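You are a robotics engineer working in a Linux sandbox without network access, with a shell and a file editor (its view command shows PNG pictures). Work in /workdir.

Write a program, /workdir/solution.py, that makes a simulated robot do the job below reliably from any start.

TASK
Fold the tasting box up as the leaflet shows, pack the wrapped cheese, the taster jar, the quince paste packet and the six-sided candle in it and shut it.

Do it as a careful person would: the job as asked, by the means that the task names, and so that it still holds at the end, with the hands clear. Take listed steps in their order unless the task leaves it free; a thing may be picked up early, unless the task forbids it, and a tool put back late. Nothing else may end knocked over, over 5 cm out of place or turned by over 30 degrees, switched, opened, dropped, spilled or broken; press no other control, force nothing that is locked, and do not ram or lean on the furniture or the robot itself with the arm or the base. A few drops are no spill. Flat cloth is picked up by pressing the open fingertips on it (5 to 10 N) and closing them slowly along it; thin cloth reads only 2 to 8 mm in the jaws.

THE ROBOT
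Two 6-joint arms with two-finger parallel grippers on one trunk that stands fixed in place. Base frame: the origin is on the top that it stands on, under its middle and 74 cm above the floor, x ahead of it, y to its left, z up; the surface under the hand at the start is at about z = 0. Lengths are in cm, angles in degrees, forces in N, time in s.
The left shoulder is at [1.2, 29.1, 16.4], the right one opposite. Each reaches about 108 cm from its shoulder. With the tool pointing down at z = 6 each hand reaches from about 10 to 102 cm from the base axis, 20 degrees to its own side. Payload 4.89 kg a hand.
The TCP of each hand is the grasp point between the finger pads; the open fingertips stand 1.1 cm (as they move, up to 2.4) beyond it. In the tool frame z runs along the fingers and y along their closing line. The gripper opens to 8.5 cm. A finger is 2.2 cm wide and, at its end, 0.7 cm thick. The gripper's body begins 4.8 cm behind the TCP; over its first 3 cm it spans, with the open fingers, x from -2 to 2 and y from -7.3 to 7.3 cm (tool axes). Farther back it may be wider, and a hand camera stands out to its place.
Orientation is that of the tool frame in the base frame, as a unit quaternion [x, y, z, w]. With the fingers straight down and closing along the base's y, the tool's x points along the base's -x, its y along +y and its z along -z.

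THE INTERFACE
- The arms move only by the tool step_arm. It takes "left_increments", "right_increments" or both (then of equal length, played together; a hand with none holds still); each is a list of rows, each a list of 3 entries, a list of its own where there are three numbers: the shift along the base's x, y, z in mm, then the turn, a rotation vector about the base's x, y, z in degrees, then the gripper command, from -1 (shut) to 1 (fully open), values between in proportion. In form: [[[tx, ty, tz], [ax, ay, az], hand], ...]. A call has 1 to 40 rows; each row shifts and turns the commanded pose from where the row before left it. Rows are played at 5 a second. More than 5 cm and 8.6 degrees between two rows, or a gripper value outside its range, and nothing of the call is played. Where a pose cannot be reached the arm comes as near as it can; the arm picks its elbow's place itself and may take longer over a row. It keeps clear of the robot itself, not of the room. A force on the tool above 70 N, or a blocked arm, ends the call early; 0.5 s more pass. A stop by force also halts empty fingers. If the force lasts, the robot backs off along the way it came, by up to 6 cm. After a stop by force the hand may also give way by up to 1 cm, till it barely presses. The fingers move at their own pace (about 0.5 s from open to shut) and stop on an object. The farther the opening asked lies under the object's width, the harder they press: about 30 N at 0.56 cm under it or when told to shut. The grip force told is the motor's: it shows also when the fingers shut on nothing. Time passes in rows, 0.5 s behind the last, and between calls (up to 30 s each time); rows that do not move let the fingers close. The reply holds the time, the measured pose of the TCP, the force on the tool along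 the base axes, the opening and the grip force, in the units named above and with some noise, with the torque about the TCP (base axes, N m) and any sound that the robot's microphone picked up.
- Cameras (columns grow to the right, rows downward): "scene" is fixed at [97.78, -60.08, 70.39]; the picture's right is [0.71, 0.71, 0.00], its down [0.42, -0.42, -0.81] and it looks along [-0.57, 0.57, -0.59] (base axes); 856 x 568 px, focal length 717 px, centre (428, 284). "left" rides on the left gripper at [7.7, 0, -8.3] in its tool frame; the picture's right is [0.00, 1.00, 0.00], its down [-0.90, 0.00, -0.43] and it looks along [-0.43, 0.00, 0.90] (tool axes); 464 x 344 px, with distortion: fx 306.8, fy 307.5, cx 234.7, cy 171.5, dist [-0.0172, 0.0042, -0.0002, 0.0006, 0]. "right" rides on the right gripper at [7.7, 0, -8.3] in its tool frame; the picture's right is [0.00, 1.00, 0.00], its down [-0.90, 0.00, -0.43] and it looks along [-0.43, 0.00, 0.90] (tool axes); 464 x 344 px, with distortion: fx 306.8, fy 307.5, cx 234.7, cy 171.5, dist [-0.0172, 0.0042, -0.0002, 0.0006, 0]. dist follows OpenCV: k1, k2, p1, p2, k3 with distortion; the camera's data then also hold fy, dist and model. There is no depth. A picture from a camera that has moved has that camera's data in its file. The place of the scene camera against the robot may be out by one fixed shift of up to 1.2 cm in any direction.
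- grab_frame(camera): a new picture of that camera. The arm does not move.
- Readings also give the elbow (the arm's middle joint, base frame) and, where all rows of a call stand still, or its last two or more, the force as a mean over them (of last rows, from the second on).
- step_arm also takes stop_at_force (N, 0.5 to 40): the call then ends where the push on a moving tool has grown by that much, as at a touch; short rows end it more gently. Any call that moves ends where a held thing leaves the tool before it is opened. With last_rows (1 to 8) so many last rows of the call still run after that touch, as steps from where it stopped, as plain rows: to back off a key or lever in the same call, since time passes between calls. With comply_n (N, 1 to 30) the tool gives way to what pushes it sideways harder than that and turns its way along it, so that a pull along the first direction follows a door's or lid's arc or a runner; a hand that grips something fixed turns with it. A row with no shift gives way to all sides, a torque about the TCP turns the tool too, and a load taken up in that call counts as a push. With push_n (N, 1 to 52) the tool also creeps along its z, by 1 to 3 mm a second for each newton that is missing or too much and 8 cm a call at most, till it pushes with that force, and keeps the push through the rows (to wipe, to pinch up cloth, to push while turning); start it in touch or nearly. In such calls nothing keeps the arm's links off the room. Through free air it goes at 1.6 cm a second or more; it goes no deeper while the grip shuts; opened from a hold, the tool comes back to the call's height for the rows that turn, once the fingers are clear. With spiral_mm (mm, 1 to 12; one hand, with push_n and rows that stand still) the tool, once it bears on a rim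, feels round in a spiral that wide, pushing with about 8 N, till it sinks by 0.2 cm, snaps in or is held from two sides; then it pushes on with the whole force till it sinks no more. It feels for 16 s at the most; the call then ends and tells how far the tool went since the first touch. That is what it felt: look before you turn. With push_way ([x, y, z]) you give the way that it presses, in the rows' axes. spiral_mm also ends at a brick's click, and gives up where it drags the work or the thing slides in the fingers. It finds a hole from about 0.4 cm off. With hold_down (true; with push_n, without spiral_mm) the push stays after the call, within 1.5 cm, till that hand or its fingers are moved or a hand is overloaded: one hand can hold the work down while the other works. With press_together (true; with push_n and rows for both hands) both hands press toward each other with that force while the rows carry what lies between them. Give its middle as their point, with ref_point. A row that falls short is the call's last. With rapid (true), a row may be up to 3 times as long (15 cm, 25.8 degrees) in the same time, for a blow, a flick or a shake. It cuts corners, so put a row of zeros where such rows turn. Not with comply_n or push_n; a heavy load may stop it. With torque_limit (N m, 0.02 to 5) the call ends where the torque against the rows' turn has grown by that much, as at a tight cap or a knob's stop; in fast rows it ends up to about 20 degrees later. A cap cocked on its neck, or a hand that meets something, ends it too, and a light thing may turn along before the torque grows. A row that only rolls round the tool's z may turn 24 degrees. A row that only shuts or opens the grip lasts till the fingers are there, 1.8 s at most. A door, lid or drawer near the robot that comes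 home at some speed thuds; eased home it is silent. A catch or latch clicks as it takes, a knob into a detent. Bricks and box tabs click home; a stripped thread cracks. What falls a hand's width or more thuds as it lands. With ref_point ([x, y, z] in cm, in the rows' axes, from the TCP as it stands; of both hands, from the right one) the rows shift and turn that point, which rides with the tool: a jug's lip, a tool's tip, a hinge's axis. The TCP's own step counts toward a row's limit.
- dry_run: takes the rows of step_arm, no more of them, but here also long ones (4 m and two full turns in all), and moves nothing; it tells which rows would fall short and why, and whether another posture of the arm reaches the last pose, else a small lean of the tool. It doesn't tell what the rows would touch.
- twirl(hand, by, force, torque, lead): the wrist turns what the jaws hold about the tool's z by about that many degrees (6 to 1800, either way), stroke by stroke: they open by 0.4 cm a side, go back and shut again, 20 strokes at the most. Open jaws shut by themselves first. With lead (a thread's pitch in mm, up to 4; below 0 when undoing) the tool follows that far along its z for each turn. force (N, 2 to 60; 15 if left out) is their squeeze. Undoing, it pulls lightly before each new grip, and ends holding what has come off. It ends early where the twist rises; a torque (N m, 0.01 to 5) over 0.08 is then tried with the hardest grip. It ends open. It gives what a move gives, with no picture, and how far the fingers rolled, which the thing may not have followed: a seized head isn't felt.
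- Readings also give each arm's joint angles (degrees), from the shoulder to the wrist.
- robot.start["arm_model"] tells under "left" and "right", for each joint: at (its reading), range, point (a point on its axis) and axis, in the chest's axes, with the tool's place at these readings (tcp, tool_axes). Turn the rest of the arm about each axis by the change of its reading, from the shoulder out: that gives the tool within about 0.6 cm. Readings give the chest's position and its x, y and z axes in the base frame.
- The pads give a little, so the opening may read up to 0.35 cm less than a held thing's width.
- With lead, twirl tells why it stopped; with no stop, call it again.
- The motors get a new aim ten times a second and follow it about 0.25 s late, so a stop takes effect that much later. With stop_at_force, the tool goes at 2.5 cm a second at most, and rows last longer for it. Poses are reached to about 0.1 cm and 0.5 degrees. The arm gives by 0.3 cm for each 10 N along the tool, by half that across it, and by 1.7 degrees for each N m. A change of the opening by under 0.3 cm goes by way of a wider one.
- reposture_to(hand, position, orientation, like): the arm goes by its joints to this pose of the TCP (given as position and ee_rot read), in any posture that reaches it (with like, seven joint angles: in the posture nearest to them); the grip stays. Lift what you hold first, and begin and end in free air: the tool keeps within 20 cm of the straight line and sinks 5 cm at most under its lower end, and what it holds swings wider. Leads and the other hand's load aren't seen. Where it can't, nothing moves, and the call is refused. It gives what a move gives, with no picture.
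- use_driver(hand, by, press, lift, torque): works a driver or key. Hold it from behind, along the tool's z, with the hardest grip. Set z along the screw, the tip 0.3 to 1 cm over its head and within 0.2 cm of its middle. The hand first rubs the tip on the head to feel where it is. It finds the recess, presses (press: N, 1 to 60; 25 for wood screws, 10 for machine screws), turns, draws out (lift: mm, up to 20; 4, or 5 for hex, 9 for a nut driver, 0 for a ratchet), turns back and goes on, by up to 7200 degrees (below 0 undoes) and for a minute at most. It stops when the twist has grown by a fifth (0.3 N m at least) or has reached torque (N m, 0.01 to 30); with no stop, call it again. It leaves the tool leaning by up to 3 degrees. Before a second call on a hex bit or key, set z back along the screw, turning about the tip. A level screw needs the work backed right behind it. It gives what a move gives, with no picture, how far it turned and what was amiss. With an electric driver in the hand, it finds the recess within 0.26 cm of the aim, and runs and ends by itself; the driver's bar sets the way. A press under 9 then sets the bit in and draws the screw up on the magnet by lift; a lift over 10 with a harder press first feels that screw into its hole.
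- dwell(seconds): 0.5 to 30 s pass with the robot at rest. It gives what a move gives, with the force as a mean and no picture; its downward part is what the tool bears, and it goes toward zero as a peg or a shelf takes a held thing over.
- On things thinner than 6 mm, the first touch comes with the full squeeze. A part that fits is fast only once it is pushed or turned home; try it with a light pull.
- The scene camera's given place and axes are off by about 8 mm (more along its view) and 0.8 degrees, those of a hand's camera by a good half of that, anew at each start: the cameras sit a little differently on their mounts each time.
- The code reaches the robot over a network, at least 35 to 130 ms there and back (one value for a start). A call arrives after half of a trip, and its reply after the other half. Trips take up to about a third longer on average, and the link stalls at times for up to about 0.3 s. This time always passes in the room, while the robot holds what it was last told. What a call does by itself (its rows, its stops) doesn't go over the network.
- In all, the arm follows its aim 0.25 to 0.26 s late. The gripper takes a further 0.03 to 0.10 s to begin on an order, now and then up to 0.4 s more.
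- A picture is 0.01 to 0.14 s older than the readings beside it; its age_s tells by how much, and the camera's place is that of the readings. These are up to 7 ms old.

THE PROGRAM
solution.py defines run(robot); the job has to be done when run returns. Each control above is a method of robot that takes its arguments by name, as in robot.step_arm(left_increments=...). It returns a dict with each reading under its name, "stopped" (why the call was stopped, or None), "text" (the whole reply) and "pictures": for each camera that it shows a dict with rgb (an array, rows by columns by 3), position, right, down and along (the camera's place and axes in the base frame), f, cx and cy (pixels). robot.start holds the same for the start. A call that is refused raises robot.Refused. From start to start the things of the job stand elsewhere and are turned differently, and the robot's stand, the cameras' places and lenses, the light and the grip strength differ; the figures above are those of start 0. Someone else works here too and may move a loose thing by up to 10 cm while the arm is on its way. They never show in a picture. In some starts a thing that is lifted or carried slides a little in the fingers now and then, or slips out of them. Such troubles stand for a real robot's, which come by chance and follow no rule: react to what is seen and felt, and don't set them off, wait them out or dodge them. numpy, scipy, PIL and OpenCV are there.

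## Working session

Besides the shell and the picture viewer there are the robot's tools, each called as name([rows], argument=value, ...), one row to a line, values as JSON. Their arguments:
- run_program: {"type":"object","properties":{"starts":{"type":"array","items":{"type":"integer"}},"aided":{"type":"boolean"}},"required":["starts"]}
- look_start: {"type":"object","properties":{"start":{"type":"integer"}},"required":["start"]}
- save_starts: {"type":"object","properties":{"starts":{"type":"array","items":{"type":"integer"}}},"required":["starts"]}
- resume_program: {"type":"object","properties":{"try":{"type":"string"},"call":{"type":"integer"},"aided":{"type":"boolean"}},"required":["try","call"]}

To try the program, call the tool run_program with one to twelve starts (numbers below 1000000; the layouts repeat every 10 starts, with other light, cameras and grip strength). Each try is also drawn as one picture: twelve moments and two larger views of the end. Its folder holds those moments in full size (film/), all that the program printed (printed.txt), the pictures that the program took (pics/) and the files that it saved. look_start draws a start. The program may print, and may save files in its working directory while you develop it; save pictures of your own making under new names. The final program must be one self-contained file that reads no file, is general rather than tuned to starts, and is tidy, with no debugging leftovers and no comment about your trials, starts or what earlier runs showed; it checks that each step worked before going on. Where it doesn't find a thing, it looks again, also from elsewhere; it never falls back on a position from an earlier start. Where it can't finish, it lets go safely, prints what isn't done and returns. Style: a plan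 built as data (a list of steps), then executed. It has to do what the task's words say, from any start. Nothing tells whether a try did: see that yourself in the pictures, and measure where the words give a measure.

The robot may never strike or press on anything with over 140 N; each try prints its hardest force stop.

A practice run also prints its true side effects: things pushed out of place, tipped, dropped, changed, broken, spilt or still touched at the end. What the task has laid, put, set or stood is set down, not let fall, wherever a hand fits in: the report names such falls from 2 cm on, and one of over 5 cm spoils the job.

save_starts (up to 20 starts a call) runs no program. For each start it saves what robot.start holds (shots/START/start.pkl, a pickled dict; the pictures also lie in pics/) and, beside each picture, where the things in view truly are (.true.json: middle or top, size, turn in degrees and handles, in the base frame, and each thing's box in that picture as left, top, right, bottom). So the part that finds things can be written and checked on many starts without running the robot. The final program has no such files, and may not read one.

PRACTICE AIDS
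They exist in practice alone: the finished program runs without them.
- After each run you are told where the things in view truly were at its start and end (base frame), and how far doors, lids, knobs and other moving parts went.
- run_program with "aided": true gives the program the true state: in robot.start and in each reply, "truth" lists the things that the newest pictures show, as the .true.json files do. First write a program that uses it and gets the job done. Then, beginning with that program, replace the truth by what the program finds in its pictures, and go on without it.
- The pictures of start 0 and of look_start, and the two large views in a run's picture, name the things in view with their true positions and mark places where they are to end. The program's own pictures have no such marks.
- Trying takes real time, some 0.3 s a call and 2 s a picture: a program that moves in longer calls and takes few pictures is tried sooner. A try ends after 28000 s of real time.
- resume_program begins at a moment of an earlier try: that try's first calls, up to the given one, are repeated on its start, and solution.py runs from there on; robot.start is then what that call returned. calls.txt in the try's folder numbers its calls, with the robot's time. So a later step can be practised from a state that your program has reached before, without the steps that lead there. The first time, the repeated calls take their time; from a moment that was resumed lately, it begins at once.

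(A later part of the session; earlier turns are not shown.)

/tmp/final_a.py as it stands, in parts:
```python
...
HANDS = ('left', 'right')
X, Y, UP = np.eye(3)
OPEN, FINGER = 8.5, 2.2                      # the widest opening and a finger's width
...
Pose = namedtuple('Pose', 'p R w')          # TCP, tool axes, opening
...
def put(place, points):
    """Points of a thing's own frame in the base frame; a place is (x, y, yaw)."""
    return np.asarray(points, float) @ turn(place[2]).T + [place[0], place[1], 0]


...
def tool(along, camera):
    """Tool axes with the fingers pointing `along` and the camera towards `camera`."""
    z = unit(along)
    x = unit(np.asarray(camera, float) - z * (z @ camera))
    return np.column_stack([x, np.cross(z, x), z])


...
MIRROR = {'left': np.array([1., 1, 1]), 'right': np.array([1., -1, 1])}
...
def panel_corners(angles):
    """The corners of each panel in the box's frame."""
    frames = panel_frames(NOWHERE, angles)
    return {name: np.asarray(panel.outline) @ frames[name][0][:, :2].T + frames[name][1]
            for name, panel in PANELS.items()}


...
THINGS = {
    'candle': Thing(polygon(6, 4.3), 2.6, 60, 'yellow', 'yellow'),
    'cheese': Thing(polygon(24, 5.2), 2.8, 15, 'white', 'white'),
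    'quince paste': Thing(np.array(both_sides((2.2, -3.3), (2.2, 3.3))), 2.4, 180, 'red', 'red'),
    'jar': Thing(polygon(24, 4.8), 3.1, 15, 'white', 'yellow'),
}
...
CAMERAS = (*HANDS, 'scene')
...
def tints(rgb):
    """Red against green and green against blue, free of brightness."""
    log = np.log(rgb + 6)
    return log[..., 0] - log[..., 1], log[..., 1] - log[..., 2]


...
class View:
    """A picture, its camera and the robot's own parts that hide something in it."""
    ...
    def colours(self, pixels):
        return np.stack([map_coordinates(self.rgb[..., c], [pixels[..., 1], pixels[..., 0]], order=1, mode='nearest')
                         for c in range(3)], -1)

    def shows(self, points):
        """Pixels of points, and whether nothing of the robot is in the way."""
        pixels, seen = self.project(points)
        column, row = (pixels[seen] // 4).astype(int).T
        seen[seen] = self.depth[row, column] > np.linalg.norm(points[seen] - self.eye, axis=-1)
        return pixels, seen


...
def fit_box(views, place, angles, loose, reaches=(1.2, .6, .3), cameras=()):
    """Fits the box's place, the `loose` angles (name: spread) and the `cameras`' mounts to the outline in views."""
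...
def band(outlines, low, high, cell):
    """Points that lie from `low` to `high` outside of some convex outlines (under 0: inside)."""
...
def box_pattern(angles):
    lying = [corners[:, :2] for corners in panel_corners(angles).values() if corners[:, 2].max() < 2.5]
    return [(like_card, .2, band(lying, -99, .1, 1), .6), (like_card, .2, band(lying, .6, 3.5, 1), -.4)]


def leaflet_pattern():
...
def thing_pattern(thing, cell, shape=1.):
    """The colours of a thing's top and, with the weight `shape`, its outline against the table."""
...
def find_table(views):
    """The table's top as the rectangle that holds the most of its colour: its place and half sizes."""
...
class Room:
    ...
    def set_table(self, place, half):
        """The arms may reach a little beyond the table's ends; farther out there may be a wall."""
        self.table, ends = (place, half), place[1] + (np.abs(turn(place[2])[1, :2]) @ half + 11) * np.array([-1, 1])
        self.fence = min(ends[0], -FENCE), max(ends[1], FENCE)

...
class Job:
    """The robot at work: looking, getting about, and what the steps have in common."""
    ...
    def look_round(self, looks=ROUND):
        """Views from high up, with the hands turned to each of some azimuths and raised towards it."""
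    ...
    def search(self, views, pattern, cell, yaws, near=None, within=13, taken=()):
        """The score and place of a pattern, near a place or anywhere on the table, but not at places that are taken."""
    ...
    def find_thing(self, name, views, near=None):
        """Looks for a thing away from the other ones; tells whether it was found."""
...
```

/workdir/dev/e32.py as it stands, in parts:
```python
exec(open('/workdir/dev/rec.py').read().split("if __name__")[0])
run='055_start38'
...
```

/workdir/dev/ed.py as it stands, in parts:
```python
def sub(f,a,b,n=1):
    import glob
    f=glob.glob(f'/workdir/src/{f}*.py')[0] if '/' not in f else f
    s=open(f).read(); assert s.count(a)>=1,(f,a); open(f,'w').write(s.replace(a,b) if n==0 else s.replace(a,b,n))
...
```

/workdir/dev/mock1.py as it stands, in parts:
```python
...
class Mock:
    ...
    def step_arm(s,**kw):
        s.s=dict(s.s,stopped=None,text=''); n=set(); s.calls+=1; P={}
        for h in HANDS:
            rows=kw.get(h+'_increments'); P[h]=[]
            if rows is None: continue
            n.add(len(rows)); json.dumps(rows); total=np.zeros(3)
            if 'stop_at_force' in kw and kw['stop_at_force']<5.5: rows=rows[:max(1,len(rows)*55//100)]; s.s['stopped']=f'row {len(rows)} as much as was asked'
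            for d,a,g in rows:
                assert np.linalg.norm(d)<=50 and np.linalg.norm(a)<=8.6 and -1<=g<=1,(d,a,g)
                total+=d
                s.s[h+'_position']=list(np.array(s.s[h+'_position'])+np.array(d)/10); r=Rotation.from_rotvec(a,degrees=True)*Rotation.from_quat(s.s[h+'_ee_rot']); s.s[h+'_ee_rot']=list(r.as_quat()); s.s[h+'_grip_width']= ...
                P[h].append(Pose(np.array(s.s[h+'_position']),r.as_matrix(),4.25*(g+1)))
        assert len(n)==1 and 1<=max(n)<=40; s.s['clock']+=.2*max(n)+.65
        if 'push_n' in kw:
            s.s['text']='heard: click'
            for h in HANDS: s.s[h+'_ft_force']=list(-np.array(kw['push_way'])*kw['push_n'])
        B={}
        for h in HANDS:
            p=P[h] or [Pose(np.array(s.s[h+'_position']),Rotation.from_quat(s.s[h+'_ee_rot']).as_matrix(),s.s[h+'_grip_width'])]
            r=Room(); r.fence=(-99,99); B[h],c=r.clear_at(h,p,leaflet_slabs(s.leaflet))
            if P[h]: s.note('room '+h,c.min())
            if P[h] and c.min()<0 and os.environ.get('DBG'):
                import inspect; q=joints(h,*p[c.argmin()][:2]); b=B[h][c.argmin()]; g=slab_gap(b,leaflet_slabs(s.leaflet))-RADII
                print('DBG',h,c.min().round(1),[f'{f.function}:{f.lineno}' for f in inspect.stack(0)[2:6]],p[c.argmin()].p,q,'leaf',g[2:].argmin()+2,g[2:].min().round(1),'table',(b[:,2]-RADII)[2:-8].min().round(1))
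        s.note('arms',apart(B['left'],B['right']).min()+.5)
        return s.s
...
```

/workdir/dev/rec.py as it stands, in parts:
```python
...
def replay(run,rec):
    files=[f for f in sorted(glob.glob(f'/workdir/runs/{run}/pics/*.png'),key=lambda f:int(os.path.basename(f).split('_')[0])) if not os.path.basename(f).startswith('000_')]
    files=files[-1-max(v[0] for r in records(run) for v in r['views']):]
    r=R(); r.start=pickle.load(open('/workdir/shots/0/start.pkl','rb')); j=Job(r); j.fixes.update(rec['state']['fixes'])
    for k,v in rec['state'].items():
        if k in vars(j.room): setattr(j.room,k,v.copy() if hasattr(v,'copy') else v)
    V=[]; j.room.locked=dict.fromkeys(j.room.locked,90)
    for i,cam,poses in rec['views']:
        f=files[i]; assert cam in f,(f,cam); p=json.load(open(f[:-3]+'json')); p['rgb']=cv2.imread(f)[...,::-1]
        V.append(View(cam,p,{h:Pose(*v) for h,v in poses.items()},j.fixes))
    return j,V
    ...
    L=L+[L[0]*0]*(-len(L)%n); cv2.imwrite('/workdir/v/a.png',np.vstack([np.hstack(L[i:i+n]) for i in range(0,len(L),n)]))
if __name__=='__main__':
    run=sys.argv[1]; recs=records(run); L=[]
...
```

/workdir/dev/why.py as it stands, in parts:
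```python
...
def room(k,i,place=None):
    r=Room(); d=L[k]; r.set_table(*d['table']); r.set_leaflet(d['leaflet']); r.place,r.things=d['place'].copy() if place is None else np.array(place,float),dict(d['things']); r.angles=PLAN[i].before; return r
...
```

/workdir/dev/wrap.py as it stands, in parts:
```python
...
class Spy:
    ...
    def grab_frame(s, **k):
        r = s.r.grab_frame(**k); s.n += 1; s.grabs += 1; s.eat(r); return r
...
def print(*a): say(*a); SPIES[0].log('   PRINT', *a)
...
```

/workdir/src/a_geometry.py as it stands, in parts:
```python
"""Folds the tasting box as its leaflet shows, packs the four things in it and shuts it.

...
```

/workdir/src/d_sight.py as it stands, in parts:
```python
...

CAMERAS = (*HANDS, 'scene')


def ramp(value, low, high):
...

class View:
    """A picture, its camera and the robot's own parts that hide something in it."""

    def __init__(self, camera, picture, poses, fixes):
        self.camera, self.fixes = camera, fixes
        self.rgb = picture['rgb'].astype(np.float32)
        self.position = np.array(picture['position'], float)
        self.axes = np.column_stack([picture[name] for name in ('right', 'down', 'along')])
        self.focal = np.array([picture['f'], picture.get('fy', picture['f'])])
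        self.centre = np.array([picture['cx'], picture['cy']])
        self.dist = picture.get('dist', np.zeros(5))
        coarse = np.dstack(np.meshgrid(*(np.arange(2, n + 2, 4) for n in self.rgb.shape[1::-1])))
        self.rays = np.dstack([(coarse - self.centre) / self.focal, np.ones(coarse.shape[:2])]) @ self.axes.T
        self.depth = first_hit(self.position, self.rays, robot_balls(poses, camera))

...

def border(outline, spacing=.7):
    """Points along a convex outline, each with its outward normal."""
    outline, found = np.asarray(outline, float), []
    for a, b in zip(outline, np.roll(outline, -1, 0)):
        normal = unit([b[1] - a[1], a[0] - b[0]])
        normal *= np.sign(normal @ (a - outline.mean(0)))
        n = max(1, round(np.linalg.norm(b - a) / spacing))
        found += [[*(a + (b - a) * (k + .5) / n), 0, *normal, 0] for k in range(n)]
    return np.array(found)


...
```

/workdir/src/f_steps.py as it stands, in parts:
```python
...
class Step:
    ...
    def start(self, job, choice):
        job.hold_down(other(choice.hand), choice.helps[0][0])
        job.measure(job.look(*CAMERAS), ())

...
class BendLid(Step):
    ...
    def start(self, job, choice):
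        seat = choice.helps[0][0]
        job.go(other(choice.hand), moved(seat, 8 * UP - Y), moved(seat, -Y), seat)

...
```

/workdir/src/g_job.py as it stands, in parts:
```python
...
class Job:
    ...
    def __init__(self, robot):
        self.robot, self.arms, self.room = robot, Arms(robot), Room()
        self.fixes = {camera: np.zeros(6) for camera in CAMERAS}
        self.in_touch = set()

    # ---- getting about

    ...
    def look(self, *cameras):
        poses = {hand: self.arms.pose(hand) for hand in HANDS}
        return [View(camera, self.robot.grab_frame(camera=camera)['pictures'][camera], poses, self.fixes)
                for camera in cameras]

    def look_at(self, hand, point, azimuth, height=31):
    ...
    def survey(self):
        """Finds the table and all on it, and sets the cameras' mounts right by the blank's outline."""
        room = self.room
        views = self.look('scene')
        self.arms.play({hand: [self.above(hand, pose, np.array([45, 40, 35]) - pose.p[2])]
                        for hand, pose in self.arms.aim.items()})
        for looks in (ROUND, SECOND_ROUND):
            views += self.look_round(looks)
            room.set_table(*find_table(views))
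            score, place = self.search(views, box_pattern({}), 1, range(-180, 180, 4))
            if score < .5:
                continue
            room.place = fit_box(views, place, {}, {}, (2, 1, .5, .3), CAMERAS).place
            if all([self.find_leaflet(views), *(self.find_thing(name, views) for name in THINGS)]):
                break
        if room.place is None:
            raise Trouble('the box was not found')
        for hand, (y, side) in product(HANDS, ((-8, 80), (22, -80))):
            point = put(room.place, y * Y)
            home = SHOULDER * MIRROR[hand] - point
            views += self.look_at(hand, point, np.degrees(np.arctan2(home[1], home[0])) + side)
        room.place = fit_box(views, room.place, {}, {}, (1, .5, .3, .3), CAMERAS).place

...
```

View /workdir/v/a.png

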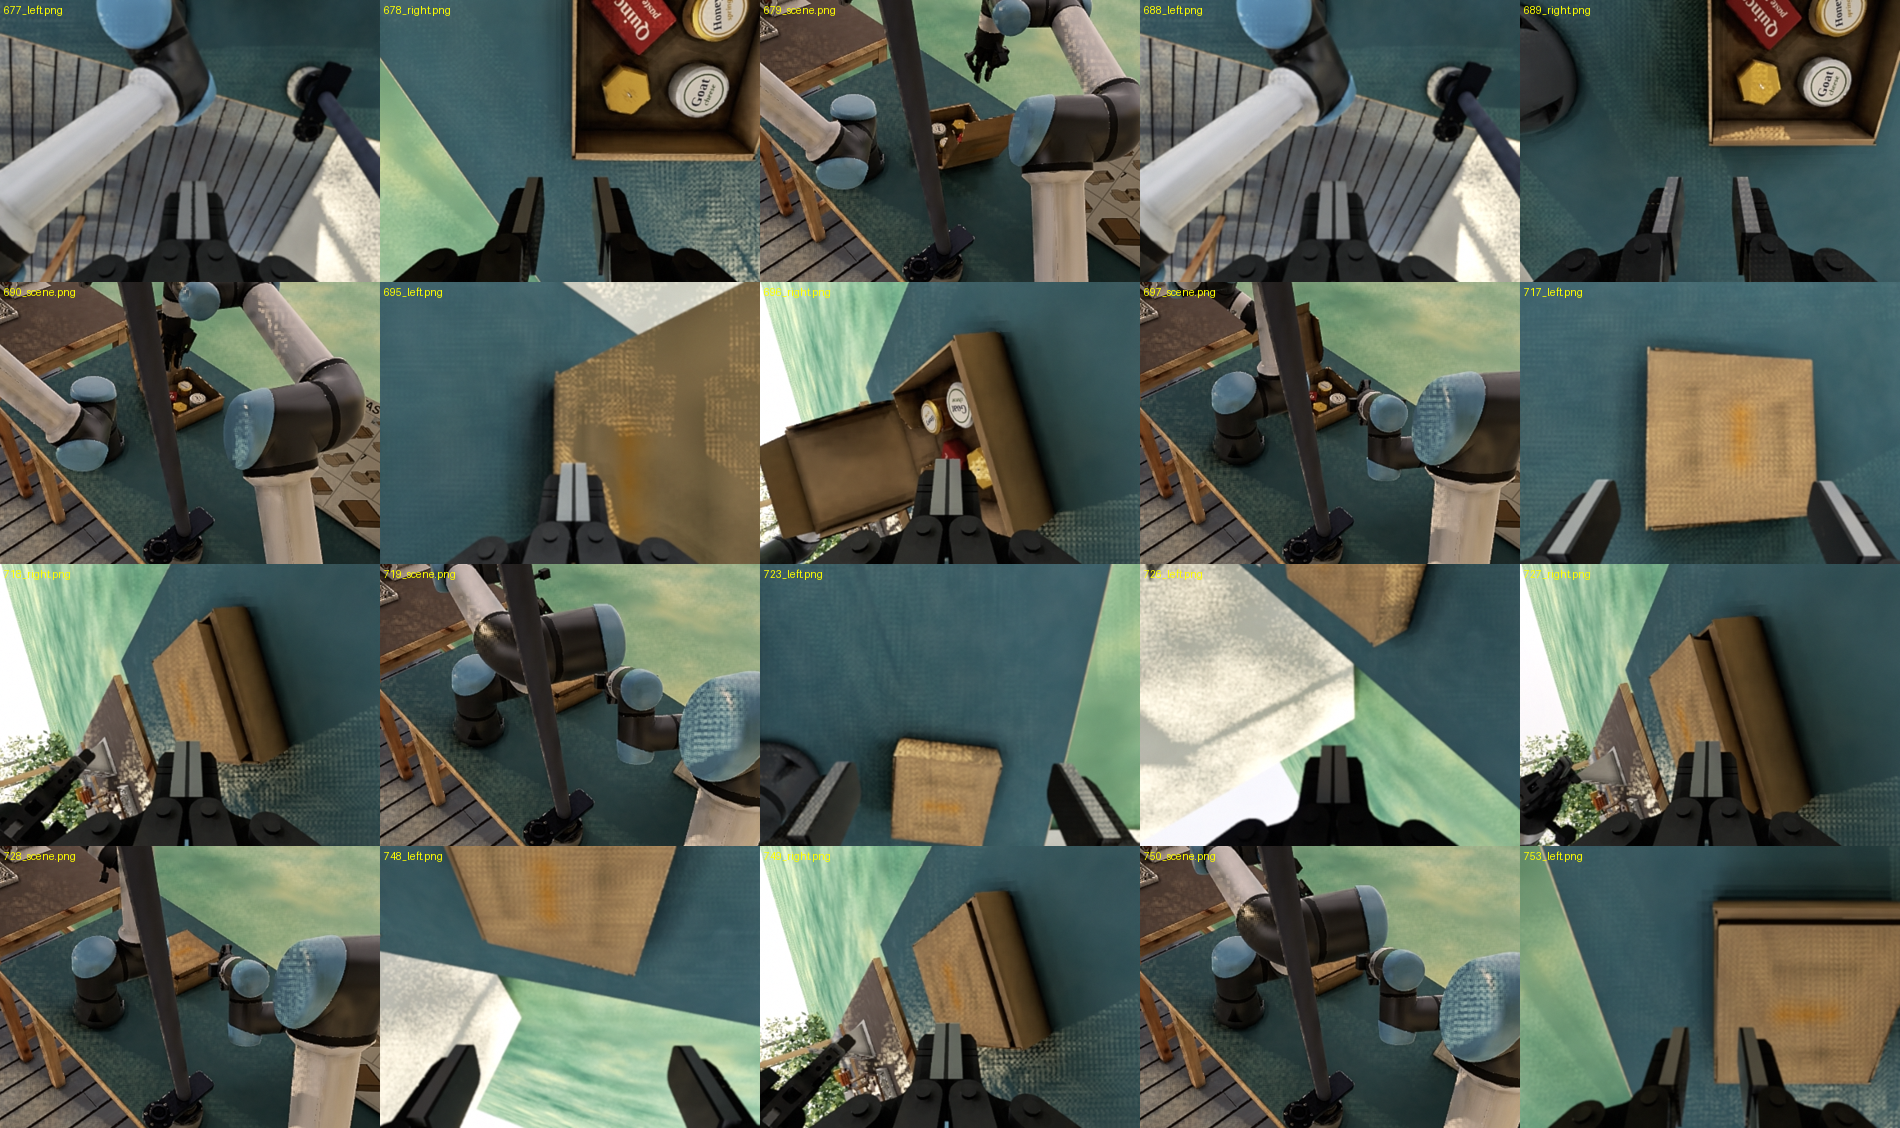

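```bash
cd /workdir && cat src/e_room.py
```

```text
# ---------------------------------------------------------------- planning

FEET = np.array([[0, 0, 6.3], [6, 42, 7.7], [6, -42, 7.7]])        # x, y, radius of the mast's and the arms' feet
FENCE = 67.                                                        # the arms need this much room to each side
GONE = np.array([999., 0, 0])                                      # a place at which nothing is in the way
TIGHT, ROOMY, AMPLE = .6, 1.3, 4.                                  # clearances: to go on, to aim for, and enough

Part = namedtuple('Part', 'way helps presses', defaults=[True])    # one hand's key poses, and choices for the other
Variant = namedtuple('Variant', 'how parts')
Choice = namedtuple('Choice', 'score hand how ways helps')


def stacked(ways):
    """Ways of equal length as one pose of arrays."""
    return Pose(*(np.array([[pose[i] for pose in way] for way in ways]) for i in range(3)))


def spread_over(places, points):
    """Points of the box's frame at each of many places."""
    return np.asarray(points, float) @ np.swapaxes(turn(places[:, 2]), 1, 2) + (places * [1, 1, 0])[:, None]


def seen_from(places, points):
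    """Points of the base frame in the box's frame at each of many places."""
    return (points - (places * [1, 1, 0])[:, None]) @ turn(places[:, 2])


def outlines(states, names=PANELS):
    return [corners[name] for corners, name in product(map(panel_corners, states), names)]


class Footprint:
    """How far it is from some convex outlines, seen from above."""

    def __init__(self, some):
        chart = np.ones((400, 400), np.uint8)
        for corners in some:
            cv2.fillConvexPoly(chart, np.int32(np.rint(corners[:, 1::-1] * 2 + 200)), 0)
        self.far = np.minimum(cv2.distanceTransform(chart, cv2.DIST_L2, 5) / 2, 99)

    def gaps(self, places, circles):
        """The gap to each circle (x, y, radius) at each place."""
        cells = np.clip(np.rint(seen_from(places, circles * [1, 1, 0]) * 2 + 200), 0, 399).astype(int)
        return self.far[cells[..., 0], cells[..., 1]] - circles[:, 2]

    def passing(self, place, goals, circles):
        """The least gap to each circle on the straight slide to each goal."""
        return np.min([self.gaps(place + t * (goals - place), circles) for t in steps(1 / 12, 1, 1 / 12)], 0)

    def free(self, place, goals, circles):
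        """For each goal, whether a straight slide to it meets none of the circles."""
        least = np.minimum(self.gaps(place[None], circles) - .3, .6)
        return (self.passing(place, goals, circles) >= least).all(1)


LEAFLET_PRINT = Footprint([LEAFLET_FOOT])


class Room:
    """What is known of the table and of all that is on it."""

    def __init__(self):
        self.table = self.place = self.leaflet_home = None
        self.leaflet = GONE
        self.fence, self.swing = (-FENCE, FENCE), dict.fromkeys(HANDS, JOINT_RANGE)
        self.angles, self.things, self.packed, self.locked = {}, {}, {}, {}
        self.failures, self.random = 0, np.random.default_rng(0)
        self.passed = {hand: np.zeros((0, 6)) for hand in HANDS}        # joint angles on the arms' latest routes

    def whim(self, *shape):
        """A little chance in each choice after a step has failed, so that the next try is not the same."""
        return self.failures * self.random.random(shape)

    def set_leaflet(self, place):
        """The shoulders cannot turn past where their housings would meet the leaflet."""
        self.leaflet, q = place, np.outer(np.arange(-171, 172), np.eye(6)[0])
        for hand in HANDS:
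            barred = q[slab_gap(balls(hand, q, q[:, 1])[:, 3], leaflet_slabs(place)) < RADII[3] + .25, 0]
            low, high = barred[barred < 20].max(initial=-169) - 1, barred[barred > 20].min(initial=169) + 1
            self.swing[hand] = np.array([[low, high], *JOINT_RANGE[1:]])

    @contextmanager
    def supposing(self, leaflet):
        """Takes the leaflet to stand elsewhere for a while."""
        known = self.leaflet
        self.set_leaflet(leaflet)
        try:
            yield
        finally:
            self.set_leaflet(known)

    def set_table(self, place, half):
        """The arms may reach a little beyond the table's ends; farther out there may be a wall."""
        self.table, ends = (place, half), place[1] + (np.abs(turn(place[2])[1, :2]) @ half + 11) * np.array([-1, 1])
        self.fence = min(ends[0], -FENCE), max(ends[1], FENCE)

    def inside(self, points):
        """How far points lie inside the table's edge."""
        place, half = self.table
        return (half - np.abs((points[..., :2] - place[:2]) @ turn(place[2])[:2, :2])).min(-1)

    def fixed_circles(self, step=None):
        """The robot's feet and the leaflet's; the box must not end where the leaflet has to go back to."""
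        places = [self.leaflet] + [self.leaflet_home] * (self.leaflet_home is not None and step is PLAN[-1])
        return np.vstack([FEET, *(put(place, border(LEAFLET_FOOT, 2)[:, :3]) + .5 * UP for place in places)])

    def within(self, accepts):
        """Whether some panels stand within ranges of angles."""
        return all(low <= self.angles.get(name, 0) <= high for name, (low, high) in accepts.items())

    def box_circles(self, above=-1):
        """The box's edges, as far as they are above some height."""
        edges = carried(panel_frames(self.place, self.angles), EDGE_PANEL, EDGE_POINT)[::3]
        return edges[edges[:, 2] > above] * [1, 1, 0]

    def packed_places(self):
        return {name: put(self.place, spot) for name, spot in self.packed.items()}

    def thing_circles(self, names):
        return np.reshape([[*self.things[name][:2], np.linalg.norm(THINGS[name].outline, axis=1).max()]
                           for name in names], (-1, 3))

    def slabs(self, things=(), box=False):
        """The leaflet, some things and, if asked for, those panels of the box that do not lie flat."""
        panels = box_slabs(self.place, self.angles) if box and self.place is not None else []
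        return (leaflet_slabs(self.leaflet) + [thing_slab(name, self.things[name]) for name in things]
                + [slab for slab in panels if slab[0][2] > .8])

    def clearance(self, hand, q, w, slabs):
        """An arm's balls, and how clear it is of the fence, its stops, the table, the mast, itself and some slabs."""
        B = balls(hand, q, w)
        return B, np.nan_to_num(np.min([
            (np.minimum(B[..., 1] - self.fence[0], self.fence[1] - B[..., 1]) - RADII).min(-1),
            np.minimum(q - self.swing[hand][:, 0], self.swing[hand][:, 1] - q).min(-1) / 3,
            (B[..., 2] - RADII)[..., 2:-8].min(-1), gap(B, BERTH, MAST[:, :3], MAST[:, 3]) + 1,
            gap(B[..., OUTER, :], RADII[OUTER], B[..., ROOT, :], RADII[ROOT]) - 2.8,
            (slab_gap(B, slabs) - RADII)[..., 2:].min(-1)], 0), nan=-99)

    def clear_at(self, hand, poses, slabs):
        p, R, w = map(np.array, zip(*poses))
        return self.clearance(hand, joints(hand, p, R), w, slabs)

    def reach(self, hand, places, ways, slabs, tall=()):
        """An arm's balls and least clearance for each place of the box and each way."""
        ways, R = stacked(ways), turn(places[:, 2])[:, None, None]
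        q = joints(hand, (R @ ways.p[..., None])[..., 0] + (places * [1, 1, 0])[:, None, None], R @ ways.R)
        B, clear = self.clearance(hand, q, ways.w, slabs)
        if tall:
            links = seen_from(places, B[..., LINKS, :].reshape(len(places), -1, 3)).reshape(B[..., LINKS, :].shape)
            clear = np.fmin(clear, (slab_gap(links, tall) - RADII[LINKS]).min(-1))
        return B, np.where(np.ptp(q[..., 5], axis=-1) < 180, clear.min(-1), -99)

    def best_help(self, hand, places, part, slabs, tall, least, enough):
        """For each place, the clearance of a part with the best help of the other hand, and which that is."""
        B, own = (a[:, 0] for a in self.reach(hand, places, [part.way], slabs, tall))
        which = np.zeros(len(places), int)
        if part.helps is None:
            return own, which
        best, first = np.full(len(places), -99.), 0
        while first < len(part.helps):
            left = np.flatnonzero((own > least) & (best < np.minimum(own, enough)))
            if not len(left):
                break
            some = part.helps[first:first + 1 + 300 // len(left)]
            C, clear = self.reach(other(hand), places[left], some, slabs, tall)
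            if part.presses:
                clear = np.minimum(clear, self.inside(C[..., 0, -1, :]) - .1)
            between = np.minimum(gap(B[left, None], BERTH, C[..., LINKS, :], BERTH[LINKS]),
                                 gap(B[left, None][..., LINKS, :], BERTH[LINKS], C[..., HAND, :], BERTH[HAND]))
            clear = np.fmin(np.minimum(clear, np.minimum(own[left, None], enough)), between.min(-1) + .5)
            better = clear.max(1) > best[left]
            best[left[better]], which[left[better]] = clear.max(1)[better], first + clear.argmax(1)[better]
            first += len(some)
        return best, which

    def choose(self, step, things):
        """The best way to do a step where the box is, clear of some things; None if there is none."""
        here, slabs, best, top = self.place[None], self.slabs(things), None, -np.inf
        if (self.inside(put(self.place, step.rests)).min() < -.6
                or step.sweep.gaps(here, self.fixed_circles(step)).min() < 0
                or step.sweep.gaps(here, self.thing_circles(things)).min(initial=9) < 0):
            return None
        for variant, hand in product(step.options, HANDS):
            shunned = self.whim()
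            least = max(TIGHT, top + shunned)
            found = [self.best_help(hand, here, part, slabs, step.tall, least, AMPLE) for part in variant.parts]
            score = min(AMPLE, *(clear[0] for clear, _ in found))
            if score > least:
                top = score - shunned
                best = Choice(score, hand, variant.how, [part.way for part in variant.parts],
                              [part.helps and part.helps[i[0]] for part, (_, i) in zip(variant.parts, found)])
        return best

    def suits(self, step, places, need):
        """Whether a step can be done at each of many places."""
        fit = ((self.inside(spread_over(places, step.rests)).min(1) > need - .9)
               & (step.footprint.gaps(places, self.fixed_circles(step)).min(1) > 1))
        done, slabs = np.zeros(len(places), bool), self.slabs()
        for variant, hand in product(step.options, HANDS):
            left = np.flatnonzero(fit & ~done)
            for part in variant.parts:
                if len(left):
                    left = left[self.best_help(hand, places[left], part, slabs, step.tall, need, need + .1)[0] > need]
            done[left] = True
        return done

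    def in_the_way(self, goals):
        """For each goal, which things the box would meet as it slides there."""
        return Footprint(outlines([self.angles])).passing(self.place, goals, self.thing_circles(self.things)) < 1.5

    def slides(self, angles, least, turns):
        """Places at least some way off to which the box can be slid in a straight line."""
        moves = np.array(list(product(range(-24, 37, 2), range(-42, 43, 3), turns)))
        goals = self.place + moves[np.linalg.norm(moves[:, :2], axis=1) >= least]
        goals = goals[self.inside(spread_over(goals, Step.rests)).min(1) > 0]
        return goals[Footprint(outlines([angles])).free(self.place, goals, self.fixed_circles())]

    def good_places(self, step, angles, least=0):
        """Places within a slide at which a step can be done, and with how much room; far turns come second."""
        found = np.zeros((0, 3))
        for turns in (steps(-60, 60, 7.5), [*steps(-180, -75, 15), *steps(75, 180, 15)]) if angles else ([0],):
            goals = self.slides(angles, least, turns)
            found = np.vstack([found, goals[self.suits(step, goals, TIGHT + .3)]])
            for need in (ROOMY + .8, ROOMY + .2):
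                if (roomy := self.suits(step, found, need)).sum() >= 8:
                    return found[roomy], need
        return found, TIGHT + .3

    def better_place(self, coming, least=0):
        """A place at which the next step, and as many more as may be, can be done; None if there is none."""
        left, need = self.good_places(coming[0], self.angles, least)
        if not len(left):
            return None
        cost = (level_distance(left, self.place) + .3 * np.abs(left[:, 2] - self.place[2])
                + 25 * self.in_the_way(left).sum(1) + 4 * self.whim(len(left)))
        for more in (.3, .6) if need < ROOMY else ():
            cost -= 15 * self.suits(coming[0], left, need + more)
        alive = np.argsort(cost)[:1500]
        for step in coming[1:] if self.angles else ():
            if len(alive):
                alive = alive[self.suits(step, left[alive], need)]
                cost[alive] -= 8
        return left[cost.argmin()]

    def best_stroke(self, grips, place, move, own, slabs, lift=0.):
        """The hand, the grip and the largest part of a move that it can make with a thing of some `own` slabs."""
        places = place + steps(0, 1, 1 / 6)[:, None] * move
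        ways, tall = [[moved(grip, max(7, lift) * UP), grip] for grip in grips], tall_ones(own)
        clear = np.array([np.minimum.accumulate(self.reach(hand, places, ways, slabs, tall)[1]) for hand in HANDS])
        merit = np.minimum(clear, AMPLE) + 4 * np.arange(7)[:, None] + 2 * self.whim(*clear.shape)
        merit = np.where(clear > TIGHT, merit, -99)[:, 1:]
        hand, part, grip = best_index(merit)
        return HANDS[hand], grips[grip], (part + 1) / 6 * (merit.max() > 0)

    def leaflet_lifts(self, goals):
        """Just off the table where the leaflet's straight way to a goal is free, else over the things and the box."""
        circles = np.vstack([self.thing_circles(self.things), self.box_circles()]) + UP
        return np.where(LEAFLET_PRINT.free(self.leaflet, goals, circles), .8, 10)

    def leaflet_stroke(self, goal):
        """The hand, the grip, the part of the way to a goal that it can carry the leaflet, and how high."""
        lift = self.leaflet_lifts(goal[None])[0]
        own, box = leaflet_slabs(NOWHERE) + leaflet_slabs(NOWHERE, lift), box_slabs(self.place, self.angles)
        return *self.best_stroke(LEAFLET_GRIPS, self.leaflet, goal - self.leaflet, own, box, lift), lift

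    def leaflet_aside(self, works):
        """A place for the leaflet at which something works, within one stroke of where it is and of its home."""
        home, foot = self.leaflet if self.leaflet_home is None else self.leaflet_home, LEAFLET_PRINT
        goals = home + np.array(list(product(range(-40, 41, 4), range(-70, 71, 5), [0])))
        goals = goals[self.inside(spread_over(goals, border(LEAFLET_FOOT, 9)[:, :3])).min(1) > 2]
        goals = goals[(foot.gaps(goals, np.vstack([self.thing_circles(self.things), self.box_circles()])).min(1) > 1.6)
                      & foot.free(self.leaflet, goals, np.vstack([FEET, self.box_circles(6.5)]) + UP)
                      & foot.free(home, goals, FEET + UP)]
        off_stage = foot.gaps(goals, np.array([[34, -12, 0], [34, 12, 0]])).sum(1)
        cost = level_distance(goals, home) / 2 + 4 * self.leaflet_lifts(goals) - off_stage
        for goal in goals[np.argsort(cost)]:
            if self.leaflet_stroke(goal)[2] == 1:
                with self.supposing(goal):
                    if self.leaflet_stroke(home)[2] == 1 and works():
                        return goal
        return None

    def free_places(self, name, goal, hands):
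        """Places for a thing that are out of the box's way up to its goal, and that some hands can reach upright."""
        spots = np.array([(x, y, 2.6) for x in range(-30, 80, 3) for y in range(-84, 85, 3)])
        others = np.vstack([self.fixed_circles(), FEET[1:] + 9 * UP, self.thing_circles(self.things)])
        space = np.minimum(self.inside(spots) + 2.5, (level_distance(spots[:, None], others) - others[:, 2]).min(1))
        away = Footprint(outlines([self.angles])).gaps(np.linspace(self.place, goal, 7), spots).min(0)
        cost = level_distance(spots, self.things[name]) - 4 * np.minimum(away, 18) - 12 * np.minimum(space, 9)
        cost += 80 * (spots[:, 0] < 10)
        places = np.array([(*spots[i, :2], yaw) for i in np.argsort(cost) if space[i] > 6.5 and away[i] > 5
                           for yaw in range(0, 360, 90)]).reshape(-1, 3)
        way = [moved(grasp(name), 10 * UP), grasp(name)]
        fit = {hand: self.reach(hand, places, [way], self.slabs())[1][:, 0] > 2 for hand in HANDS}
        return np.vstack([places[:0], *(places[fit[hand] & fit[second]][:8] for hand in hands for second in HANDS)])

    def carries(self, name, goals, grips):
        """Ways to take a thing to one of some goals, the best first: hand, grip, and its places before and after."""
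        starts = self.things[name] + np.outer(np.arange(0, 360, max(30, THINGS[name].period)), UP)
        others, found = [thing for thing in self.things if thing != name], []
        for grip, hand in product(grips, HANDS):
            wide = moved(grip, w=min(OPEN, grip.w + 2))
            first = self.reach(hand, starts, [[moved(wide, 10 * UP), wide]], self.slabs(others, box=True))[1][:, 0]
            second = self.reach(hand, goals, [[moved(grip, 10 * UP), grip]], self.slabs(others))[1][:, 0]
            spins = [joints(hand, put(place, grip.p), turn(place[2]) @ grip.R)[5] for place in (*starts, *goals)]
            swing = np.nan_to_num(np.abs(np.subtract.outer(spins[:len(starts)], spins[len(starts):])))
            clear = np.minimum.outer(first, second)
            far = level_distance(starts[0], SHOULDER * MIRROR[hand]) + level_distance(goals, starts[0])
            merit = np.minimum(clear, 3) - swing / 400 - 4 * grip.R[2, 2] - far / 40 - grip.w / 4
            merit += self.whim(*clear.shape) / 2
            i, j = best_index(np.where(clear > TIGHT, merit, -99))
            if clear[i, j] > TIGHT:
                found.append((-merit[i, j], len(found), hand, grip, starts[i], goals[j]))
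        return [way[2:] for way in sorted(found)]

    def route(self, hand, start, goal, second, w, room):
        """Joint angles from one pose to another that keep some `room` to all things and to the second arm's balls."""
        slabs = self.slabs(self.things, box=True)
        weights = np.array([1.6, 1.6, 1.2, .7, .7, .5])

        def clearance(q):
            B, clear = self.clearance(hand, q, np.full(len(q), w), slabs)
            return np.fmin(np.minimum(clear, (B[..., 2] - RADII)[:, -8:].min(1) - 1), apart(B, second))

        def free(a, b):
            q = np.linspace(a, b, 2 + int(np.abs((b - a) * weights).max() / 2))
            from_ends = np.linalg.norm((q[:, None] - nodes[:2]) * weights, axis=2)
            return (clearance(q) > np.minimum(room, (ends - .15 + .04 * from_ends).min(1))).all()

        vias = [moved(pose, up * UP) for up in (0, 5, 10, 16, 24) for pose in (start, goal)]
        nodes = joints(hand, np.array([pose.p for pose in vias]), np.array([pose.R for pose in vias]))
        ends = clearance(nodes[:2])
        if not (ends[0] > -50 and ends[1] >= 0):
            return None
        random = self.random
        for count in (0, 60) if room > 2 else (0, 60, 300):
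            between = nodes[0] + random.random((count, 6)) * (nodes[1] - nodes[0])
            between[::3, 1:3] = random.uniform([-30, 50], [30, 110], (count // 3, 2))
            between[1::3, 1:3] = random.uniform([-45, 95], [-5, 145], (count // 3, 2))
            between += random.normal(0, [15, 10, 12, 0, 8, 30], (count, 6))
            pitches = np.sort(nodes[:2] @ [0, 1, 1, -1, 0, 0]) + [-10, 10]
            between[:, 3] = between[:, 1] + between[:, 2] - random.uniform(*pitches, count)
            nodes = np.vstack([nodes, between, self.passed[hand][:30 * (count == 60)]])
            nodes = np.vstack([nodes[:2], nodes[2:][clearance(nodes[2:]) > room + .2]])
            lengths = np.linalg.norm((nodes[:, None] - nodes) * weights, axis=2) + 8
            for _ in range(20 + count):
                cost, before = dijkstra(lengths, indices=1, return_predecessors=True)
                if np.isinf(cost[0]):
                    break
                path = [0]
                while path[-1] != 1:
                    path.append(before[path[-1]])
                blocked = [(i, j) for i, j in zip(path, path[1:]) if not free(nodes[i], nodes[j])]
                if not blocked:
                    self.passed[hand] = np.vstack([nodes[path], self.passed[hand][:30]])
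                    return nodes[path]
                for i, j in blocked:
                    lengths[i, j] = lengths[j, i] = 0
        return None
```

```bash
cd /workdir && cat > dev/col.py <<'E'
"""Table and card tints per camera in the survey pictures of runs."""
exec(open('/workdir/dev/rec.py').read().split("if __name__")[0])
import re
lay={}
for k in range(10):
    for f in glob.glob(f'/workdir/shots/{200+k}/pics/*.true.json'):
        T=json.load(open(f)); T=T if isinstance(T,list) else T.get('things',T)
        for o in T:
            if o['name']=='tasting box': lay[k]=np.array([*o['centre'][:2],o['yaw']])
def load(d,n=16):
    files=[f for f in sorted(glob.glob(f'{d}/pics/*.png'),key=lambda f:int(os.path.basename(f).split('_')[0])) if not os.path.basename(f).startswith('000_')][:n]
    V=[]; fixes={c:np.zeros(6) for c in CAMERAS}; poses={h:Pose(np.array([34,27,45])*MIRROR[h],tool(-UP,-X),OPEN) for h in HANDS}
    for f in files:
        cam=f[:-4].split('_')[-1]; p=json.load(open(f[:-3]+'json')); p['rgb']=cv2.imread(f)[...,::-1]
        if cam in HANDS:
            A=np.column_stack([p[k] for k in ('right','down','along')]); C=np.column_stack([[0,1,0],[-.9036,0,-.4286],[-.4286,0,.9036]])
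            Rr=Rotation.from_matrix(A@C.T).as_matrix(); poses[cam]=Pose(np.array(p['position'])-Rr@[7.7,0,-8.3],Rr,OPEN)
        V.append((cam,p,dict(poses)))
    return V,fixes
if __name__=='__main__':
  seen=set()
  for d in sorted(glob.glob('/workdir/runs/0[3-5]*_start*'))[::-1]:
    k=int(d.split('start')[1])
    if k in seen or k%10 not in lay: continue
    try: raw,fixes=load(d,14)
    except Exception as e: continue
    if len(raw)<14 or raw[0][0]!='scene' or raw[-1][0]!='scene': continue
    seen.add(k); P=lay[k%10]; V=[View(c,p,ps,fixes) for c,p,ps in raw]
    outl=[c[:,:2] for c in panel_corners({}).values()]
    I=band(outl,-99,-1.5,1); O=band(outl,2,7,1); t=f'{k:4d}'
    for cam in CAMERAS:
        r=[]
        for pts in (I,O):
            W=put(P,np.column_stack([pts,0*pts[:,0]])); C=[]
            for v in V:
                if v.camera==cam: px,ok=v.shows(W); C.append(v.colours(px[ok]))
            C=np.vstack(C); r.append((np.median(np.column_stack(tints(C)),0) if len(C)>50 else np.full(2,np.nan),np.median(C[:,1]) if len(C) else 0))
        t+=f' | card {r[0][0][0]:5.2f} {r[0][0][1]:5.2f} tab {r[1][0][0]:5.2f} {r[1][0][1]:5.2f} g{r[1][1]:3.0f} d {r[0][0][0]-r[1][0][0]:.2f} {r[0][0][1]-r[1][0][1]:.2f}'
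    print(t,flush=True)
E
python3 dev/col.py 2>&1 | tail -60
```

```text
 109 | card  0.22  0.36 tab -0.34  0.03 g 68 d 0.56 0.33 | card  0.06  0.27 tab -0.54 -0.08 g 72 d 0.59 0.35 | card  0.24  0.36 tab -0.37  0.03 g 65 d 0.61 0.33
 108 | card  0.21  0.32 tab -0.39 -0.00 g 74 d 0.60 0.32 | card  0.23  0.37 tab -0.36  0.04 g 64 d 0.59 0.33 | card  0.30  0.39 tab -0.18  0.11 g 52 d 0.48 0.28
 107 | card  0.22  0.35 tab -0.33  0.05 g 64 d 0.56 0.30 | card  0.16  0.32 tab -0.45 -0.01 g 65 d 0.61 0.33 | card  0.14  0.33 tab -0.46  0.01 g 62 d 0.61 0.32
 106 | card  0.20  0.35 tab -0.40  0.04 g 63 d 0.60 0.31 | card  0.17  0.32 tab -0.45 -0.02 g 68 d 0.62 0.34 | card  0.20  0.35 tab -0.38  0.00 g 63 d 0.58 0.35
 105 | card  0.18  0.34 tab -0.38  0.02 g 61 d 0.56 0.32 | card  0.19  0.33 tab -0.38 -0.01 g 84 d 0.57 0.33 | card  0.26  0.37 tab -0.30  0.06 g 70 d 0.55 0.31
 104 | card  0.21  0.36 tab -0.36  0.05 g 66 d 0.56 0.31 | card  0.23  0.36 tab -0.33  0.04 g 87 d 0.56 0.33 | card  0.19  0.33 tab -0.03  0.04 g 74 d 0.23 0.28
 103 | card  0.23  0.40 tab -0.31  0.07 g 69 d 0.54 0.33 | card  0.20  0.34 tab -0.41 -0.01 g 71 d 0.61 0.35 | card  0.18  0.35 tab -0.37  0.04 g 77 d 0.56 0.31
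 102 | card  0.21  0.35 tab -0.37  0.05 g 68 d 0.58 0.31 | card  0.22  0.36 tab -0.41 -0.01 g 64 d 0.63 0.36 | card  0.17  0.32 tab -0.44 -0.01 g 78 d 0.60 0.33
 101 | card  0.21  0.38 tab -0.35  0.02 g 63 d 0.57 0.35 | card  0.17  0.32 tab -0.40 -0.04 g 74 d 0.57 0.36 | card  0.26  0.39 tab -0.29  0.03 g 73 d 0.55 0.36
 100 | card  0.24  0.38 tab -0.32  0.03 g 62 d 0.57 0.35 | card  0.21  0.33 tab -0.38 -0.03 g 73 d 0.59 0.35 | card  0.23  0.40 tab -0.36  0.08 g 74 d 0.59 0.32
  39 | card  0.18  0.33 tab -0.37 -0.01 g 66 d 0.55 0.33 | card  0.20  0.35 tab -0.38  0.00 g 70 d 0.58 0.35 | card  0.21  0.36 tab -0.37  0.07 g 66 d 0.58 0.29
  38 | card  0.23  0.34 tab -0.37  0.01 g 65 d 0.60 0.33 | card  0.22  0.35 tab -0.36  0.03 g 59 d 0.58 0.32 | card  0.20  0.36 tab -0.40  0.03 g 54 d 0.60 0.33
  35 | card  0.23  0.36 tab -0.32  0.05 g 65 d 0.55 0.31 | card  0.19  0.31 tab -0.38 -0.03 g 77 d 0.58 0.33 | card  0.21  0.32 tab -0.34  0.01 g 63 d 0.55 0.31
  31 | card  0.19  0.34 tab -0.40 -0.03 g 56 d 0.59 0.37 | card  0.20  0.34 tab -0.41 -0.04 g 62 d 0.60 0.37 | card  0.20  0.35 tab -0.30 -0.02 g 73 d 0.50 0.37
  30 | card  0.19  0.36 tab -0.37  0.01 g 68 d 0.56 0.34 | card  0.18  0.34 tab -0.41 -0.01 g 69 d 0.59 0.35 | card  0.23  0.37 tab -0.35  0.04 g 76 d 0.58 0.34
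  37 | card  0.20  0.38 tab -0.35  0.07 g 64 d 0.55 0.31 | card  0.18  0.33 tab -0.41 -0.00 g 69 d 0.59 0.33 | card  0.20  0.36 tab -0.37  0.04 g 70 d 0.58 0.32
  36 | card  0.19  0.34 tab -0.39  0.03 g 69 d 0.58 0.31 | card  0.19  0.32 tab -0.40 -0.02 g 77 d 0.59 0.34 | card  0.33  0.45 tab  0.08  0.13 g 72 d 0.25 0.32
  34 | card  0.19  0.37 tab -0.37  0.06 g 71 d 0.56 0.31 | card  0.21  0.33 tab -0.37 -0.01 g 77 d 0.58 0.34 | card  0.22  0.34 tab -0.36  0.03 g 63 d 0.58 0.31
  33 | card  0.24  0.36 tab -0.31  0.03 g 73 d 0.55 0.33 | card  0.19  0.31 tab -0.42 -0.04 g 69 d 0.61 0.35 | card  0.29  0.41 tab  0.09  0.18 g 77 d 0.20 0.24
  32 | card  0.22  0.35 tab -0.38  0.03 g 58 d 0.60 0.32 | card  0.16  0.31 tab -0.45 -0.05 g 82 d 0.61 0.36 | card  0.18  0.32 tab -0.39 -0.01 g 68 d 0.58 0.33
   5 | card  0.21  0.36 tab -0.29  0.05 g 43 d 0.50 0.30 | card  0.10  0.26 tab  0.01  0.10 g 66 d 0.08 0.17 | card  0.25  0.38 tab -0.25  0.10 g 73 d 0.50 0.29
```

```bash
cd /workdir && cat dev/ed.py && python3 - <<'E'
exec(open('/workdir/dev/ed.py').read())
sub('d_',"""class View:
    \"\"\"A picture, its camera and the robot's own parts that hide something in it.\"\"\"

    def __init__(self, camera, picture, poses, fixes):
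        self.camera, self.fixes = camera, fixes
        self.rgb = picture['rgb'].astype(np.float32)
""","""class View:
    \"\"\"A picture, its camera and the robot's own parts that hide something in it.\"\"\"

    def __init__(self, camera, picture, poses, fixes, gains=1.):
        self.camera, self.fixes = camera, fixes
        self.rgb = np.float32(picture['rgb'] * gains)
""")
sub('d_',"""def border(outline, spacing=.7):""","""def white_balance(views):
    \"\"\"The gains for red, green and blue that give the table its own colour in one camera's views.\"\"\"
    points = np.array(list(product(range(0, 46), range(-55, 56), [0])), float)
    colours = np.vstack([view.colours(pixels[seen]) for view in views for pixels, seen in [view.shows(points)]])
    colours, table = colours[(colours[:, 1] > 25) & (colours[:, 1] < 125)], TABLE_COLOUR
    for within in (.25, .2, .15, .15):
        alike = np.hypot(*(np.subtract(*pair) for pair in zip(tints(colours), tints(table)))) < within
        if alike.sum() > 60:
            table = np.median(colours[alike] / colours[alike, 1:2], 0) * np.median(colours[alike, 1])
    return TABLE_COLOUR / table * table[1] / TABLE_COLOUR[1]


def border(outline, spacing=.7):""")
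sub('d_',"""CAMERAS = (*HANDS, 'scene')
""","""CAMERAS = (*HANDS, 'scene')
TABLE_COLOUR = np.array([45., 68, 67])
""")
sub('g_',"""        self.in_touch = set()

    # ---- getting about""","""        self.gains = {camera: np.ones(3) for camera in CAMERAS}
        self.in_touch = set()

    # ---- getting about""")
sub('g_',"""        return [View(camera, self.robot.grab_frame(camera=camera)['pictures'][camera], poses, self.fixes)
                for camera in cameras]
""","""        pictures = {camera: self.robot.grab_frame(camera=camera)['pictures'][camera] for camera in cameras}
        return [View(camera, picture, poses, self.fixes, self.gains[camera]) for camera, picture in pictures.items()]

    def balance(self, views):
        \"\"\"Frees some views, and all later ones, of their cameras' colour casts.\"\"\"
        gains = {camera: white_balance([view for view in views if view.camera == camera]) for camera in CAMERAS}
        self.gains = {camera: self.gains[camera] * gains[camera] for camera in CAMERAS}
        for view in views:
            view.rgb *= gains[view.camera]
""")
sub('g_',"""            views += self.look_round(looks)
            room.set_table""","""            views += self.look_round(looks)
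            self.balance(views)
            room.set_table""")
E
cat > dev/col2.py <<'E'
exec(open('/workdir/dev/col.py').read().split("if __name__")[0])
class Rb: pass
seen=set(); import sys
par=int(sys.argv[1])
for d in sorted(glob.glob('/workdir/runs/0[3-5]*_start*'))[::-1]:
    k=int(d.split('start')[1])
    if k in seen or k%2!=par: continue
    try: raw,fixes=load(d,14)
    except Exception as e: continue
    if len(raw)<14 or raw[0][0]!='scene' or raw[-1][0]!='scene': continue
    seen.add(k); P=lay[k%10]; t=f'{k:4d}'
    for bal in (0,1):
        r=Rb(); r.start=pickle.load(open('/workdir/shots/0/start.pkl','rb')); j=Job(r); V=[View(c,p,ps,j.fixes) for c,p,ps in raw]
        if bal: j.balance(V)
        j.room.set_table(*find_table(V)); sc,pl=j.search(V,box_pattern({}),1,range(-180,180,4))
        t+=f' || tab {j.room.table[1].round(0)} box {sc:.2f} '
        if sc>.3:
            f=fit_box(V,pl,{},{},(2,1,.5,.3),CAMERAS); j.room.place=f.place; t+=f'sh {f.share:.2f} lf {j.search(V,leaflet_pattern(),1,range(0,360,4))[0]:.2f} th'
            for n in THINGS:
                ok=j.find_thing(n,V); t+=f' {j.search(V,thing_pattern(THINGS[n],.1,0),.1,j.room.things[n][2:],j.room.things[n],.2)[0]:.2f}' if ok else ' NONE'
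        if bal:
            I=band([c[:,:2] for c in panel_corners({}).values()],-99,-1.5,1); W=put(P,np.column_stack([I,0*I[:,0]]))
            for cam in CAMERAS:
                C=np.vstack([v.colours(px[ok]) for v in V if v.camera==cam for px,ok in [v.shows(W)]]); t+=f' {np.median(np.column_stack(tints(C)),0).round(2)}' if len(C) else ' -'
    print(t,flush=True)
E
(timeout 500 python3 dev/col2.py 0 > /tmp/c0.txt 2>&1 &) ; timeout 500 python3 dev/col2.py 1 > /tmp/c1.txt 2>&1; sleep 15; cat /tmp/c0.txt /tmp/c1.txt
```

```text
def sub(f,a,b,n=1):
    import glob
    f=glob.glob(f'/workdir/src/{f}*.py')[0] if '/' not in f else f
    s=open(f).read(); assert s.count(a)>=1,(f,a); open(f,'w').write(s.replace(a,b) if n==0 else s.replace(a,b,n))
def between(f,a,b,new):
    import glob
    f=glob.glob(f'/workdir/src/{f}*.py')[0] if '/' not in f else f
    s=open(f).read(); i=s.index(a); j=s.index(b,i+1) if b else len(s); open(f,'w').write(s[:i]+new+s[j:])
Traceback (most recent call last):
  File "/workdir/dev/col2.py", line 1, in <module>
    exec(open('/workdir/dev/col.py').read().split("if __name__")[0])
    ~~~~^^^^^^^^^^^^^^^^^^^^^^^^^^^^^^^^^^^^^^^^^^^^^^^^^^^^^^^^^^^^
  File "<string>", line 2
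    exec(open('/workdir/dev/rec.py').read().split("
                                                  ^
SyntaxError: unterminated string literal (detected at line 2)
Traceback (most recent call last):
  File "/workdir/dev/col2.py", line 1, in <module>
    exec(open('/workdir/dev/col.py').read().split("if __name__")[0])
    ~~~~^^^^^^^^^^^^^^^^^^^^^^^^^^^^^^^^^^^^^^^^^^^^^^^^^^^^^^^^^^^^
  File "<string>", line 2
    exec(open('/workdir/dev/rec.py').read().split("
                                                  ^
SyntaxError: unterminated string literal (detected at line 2)
```

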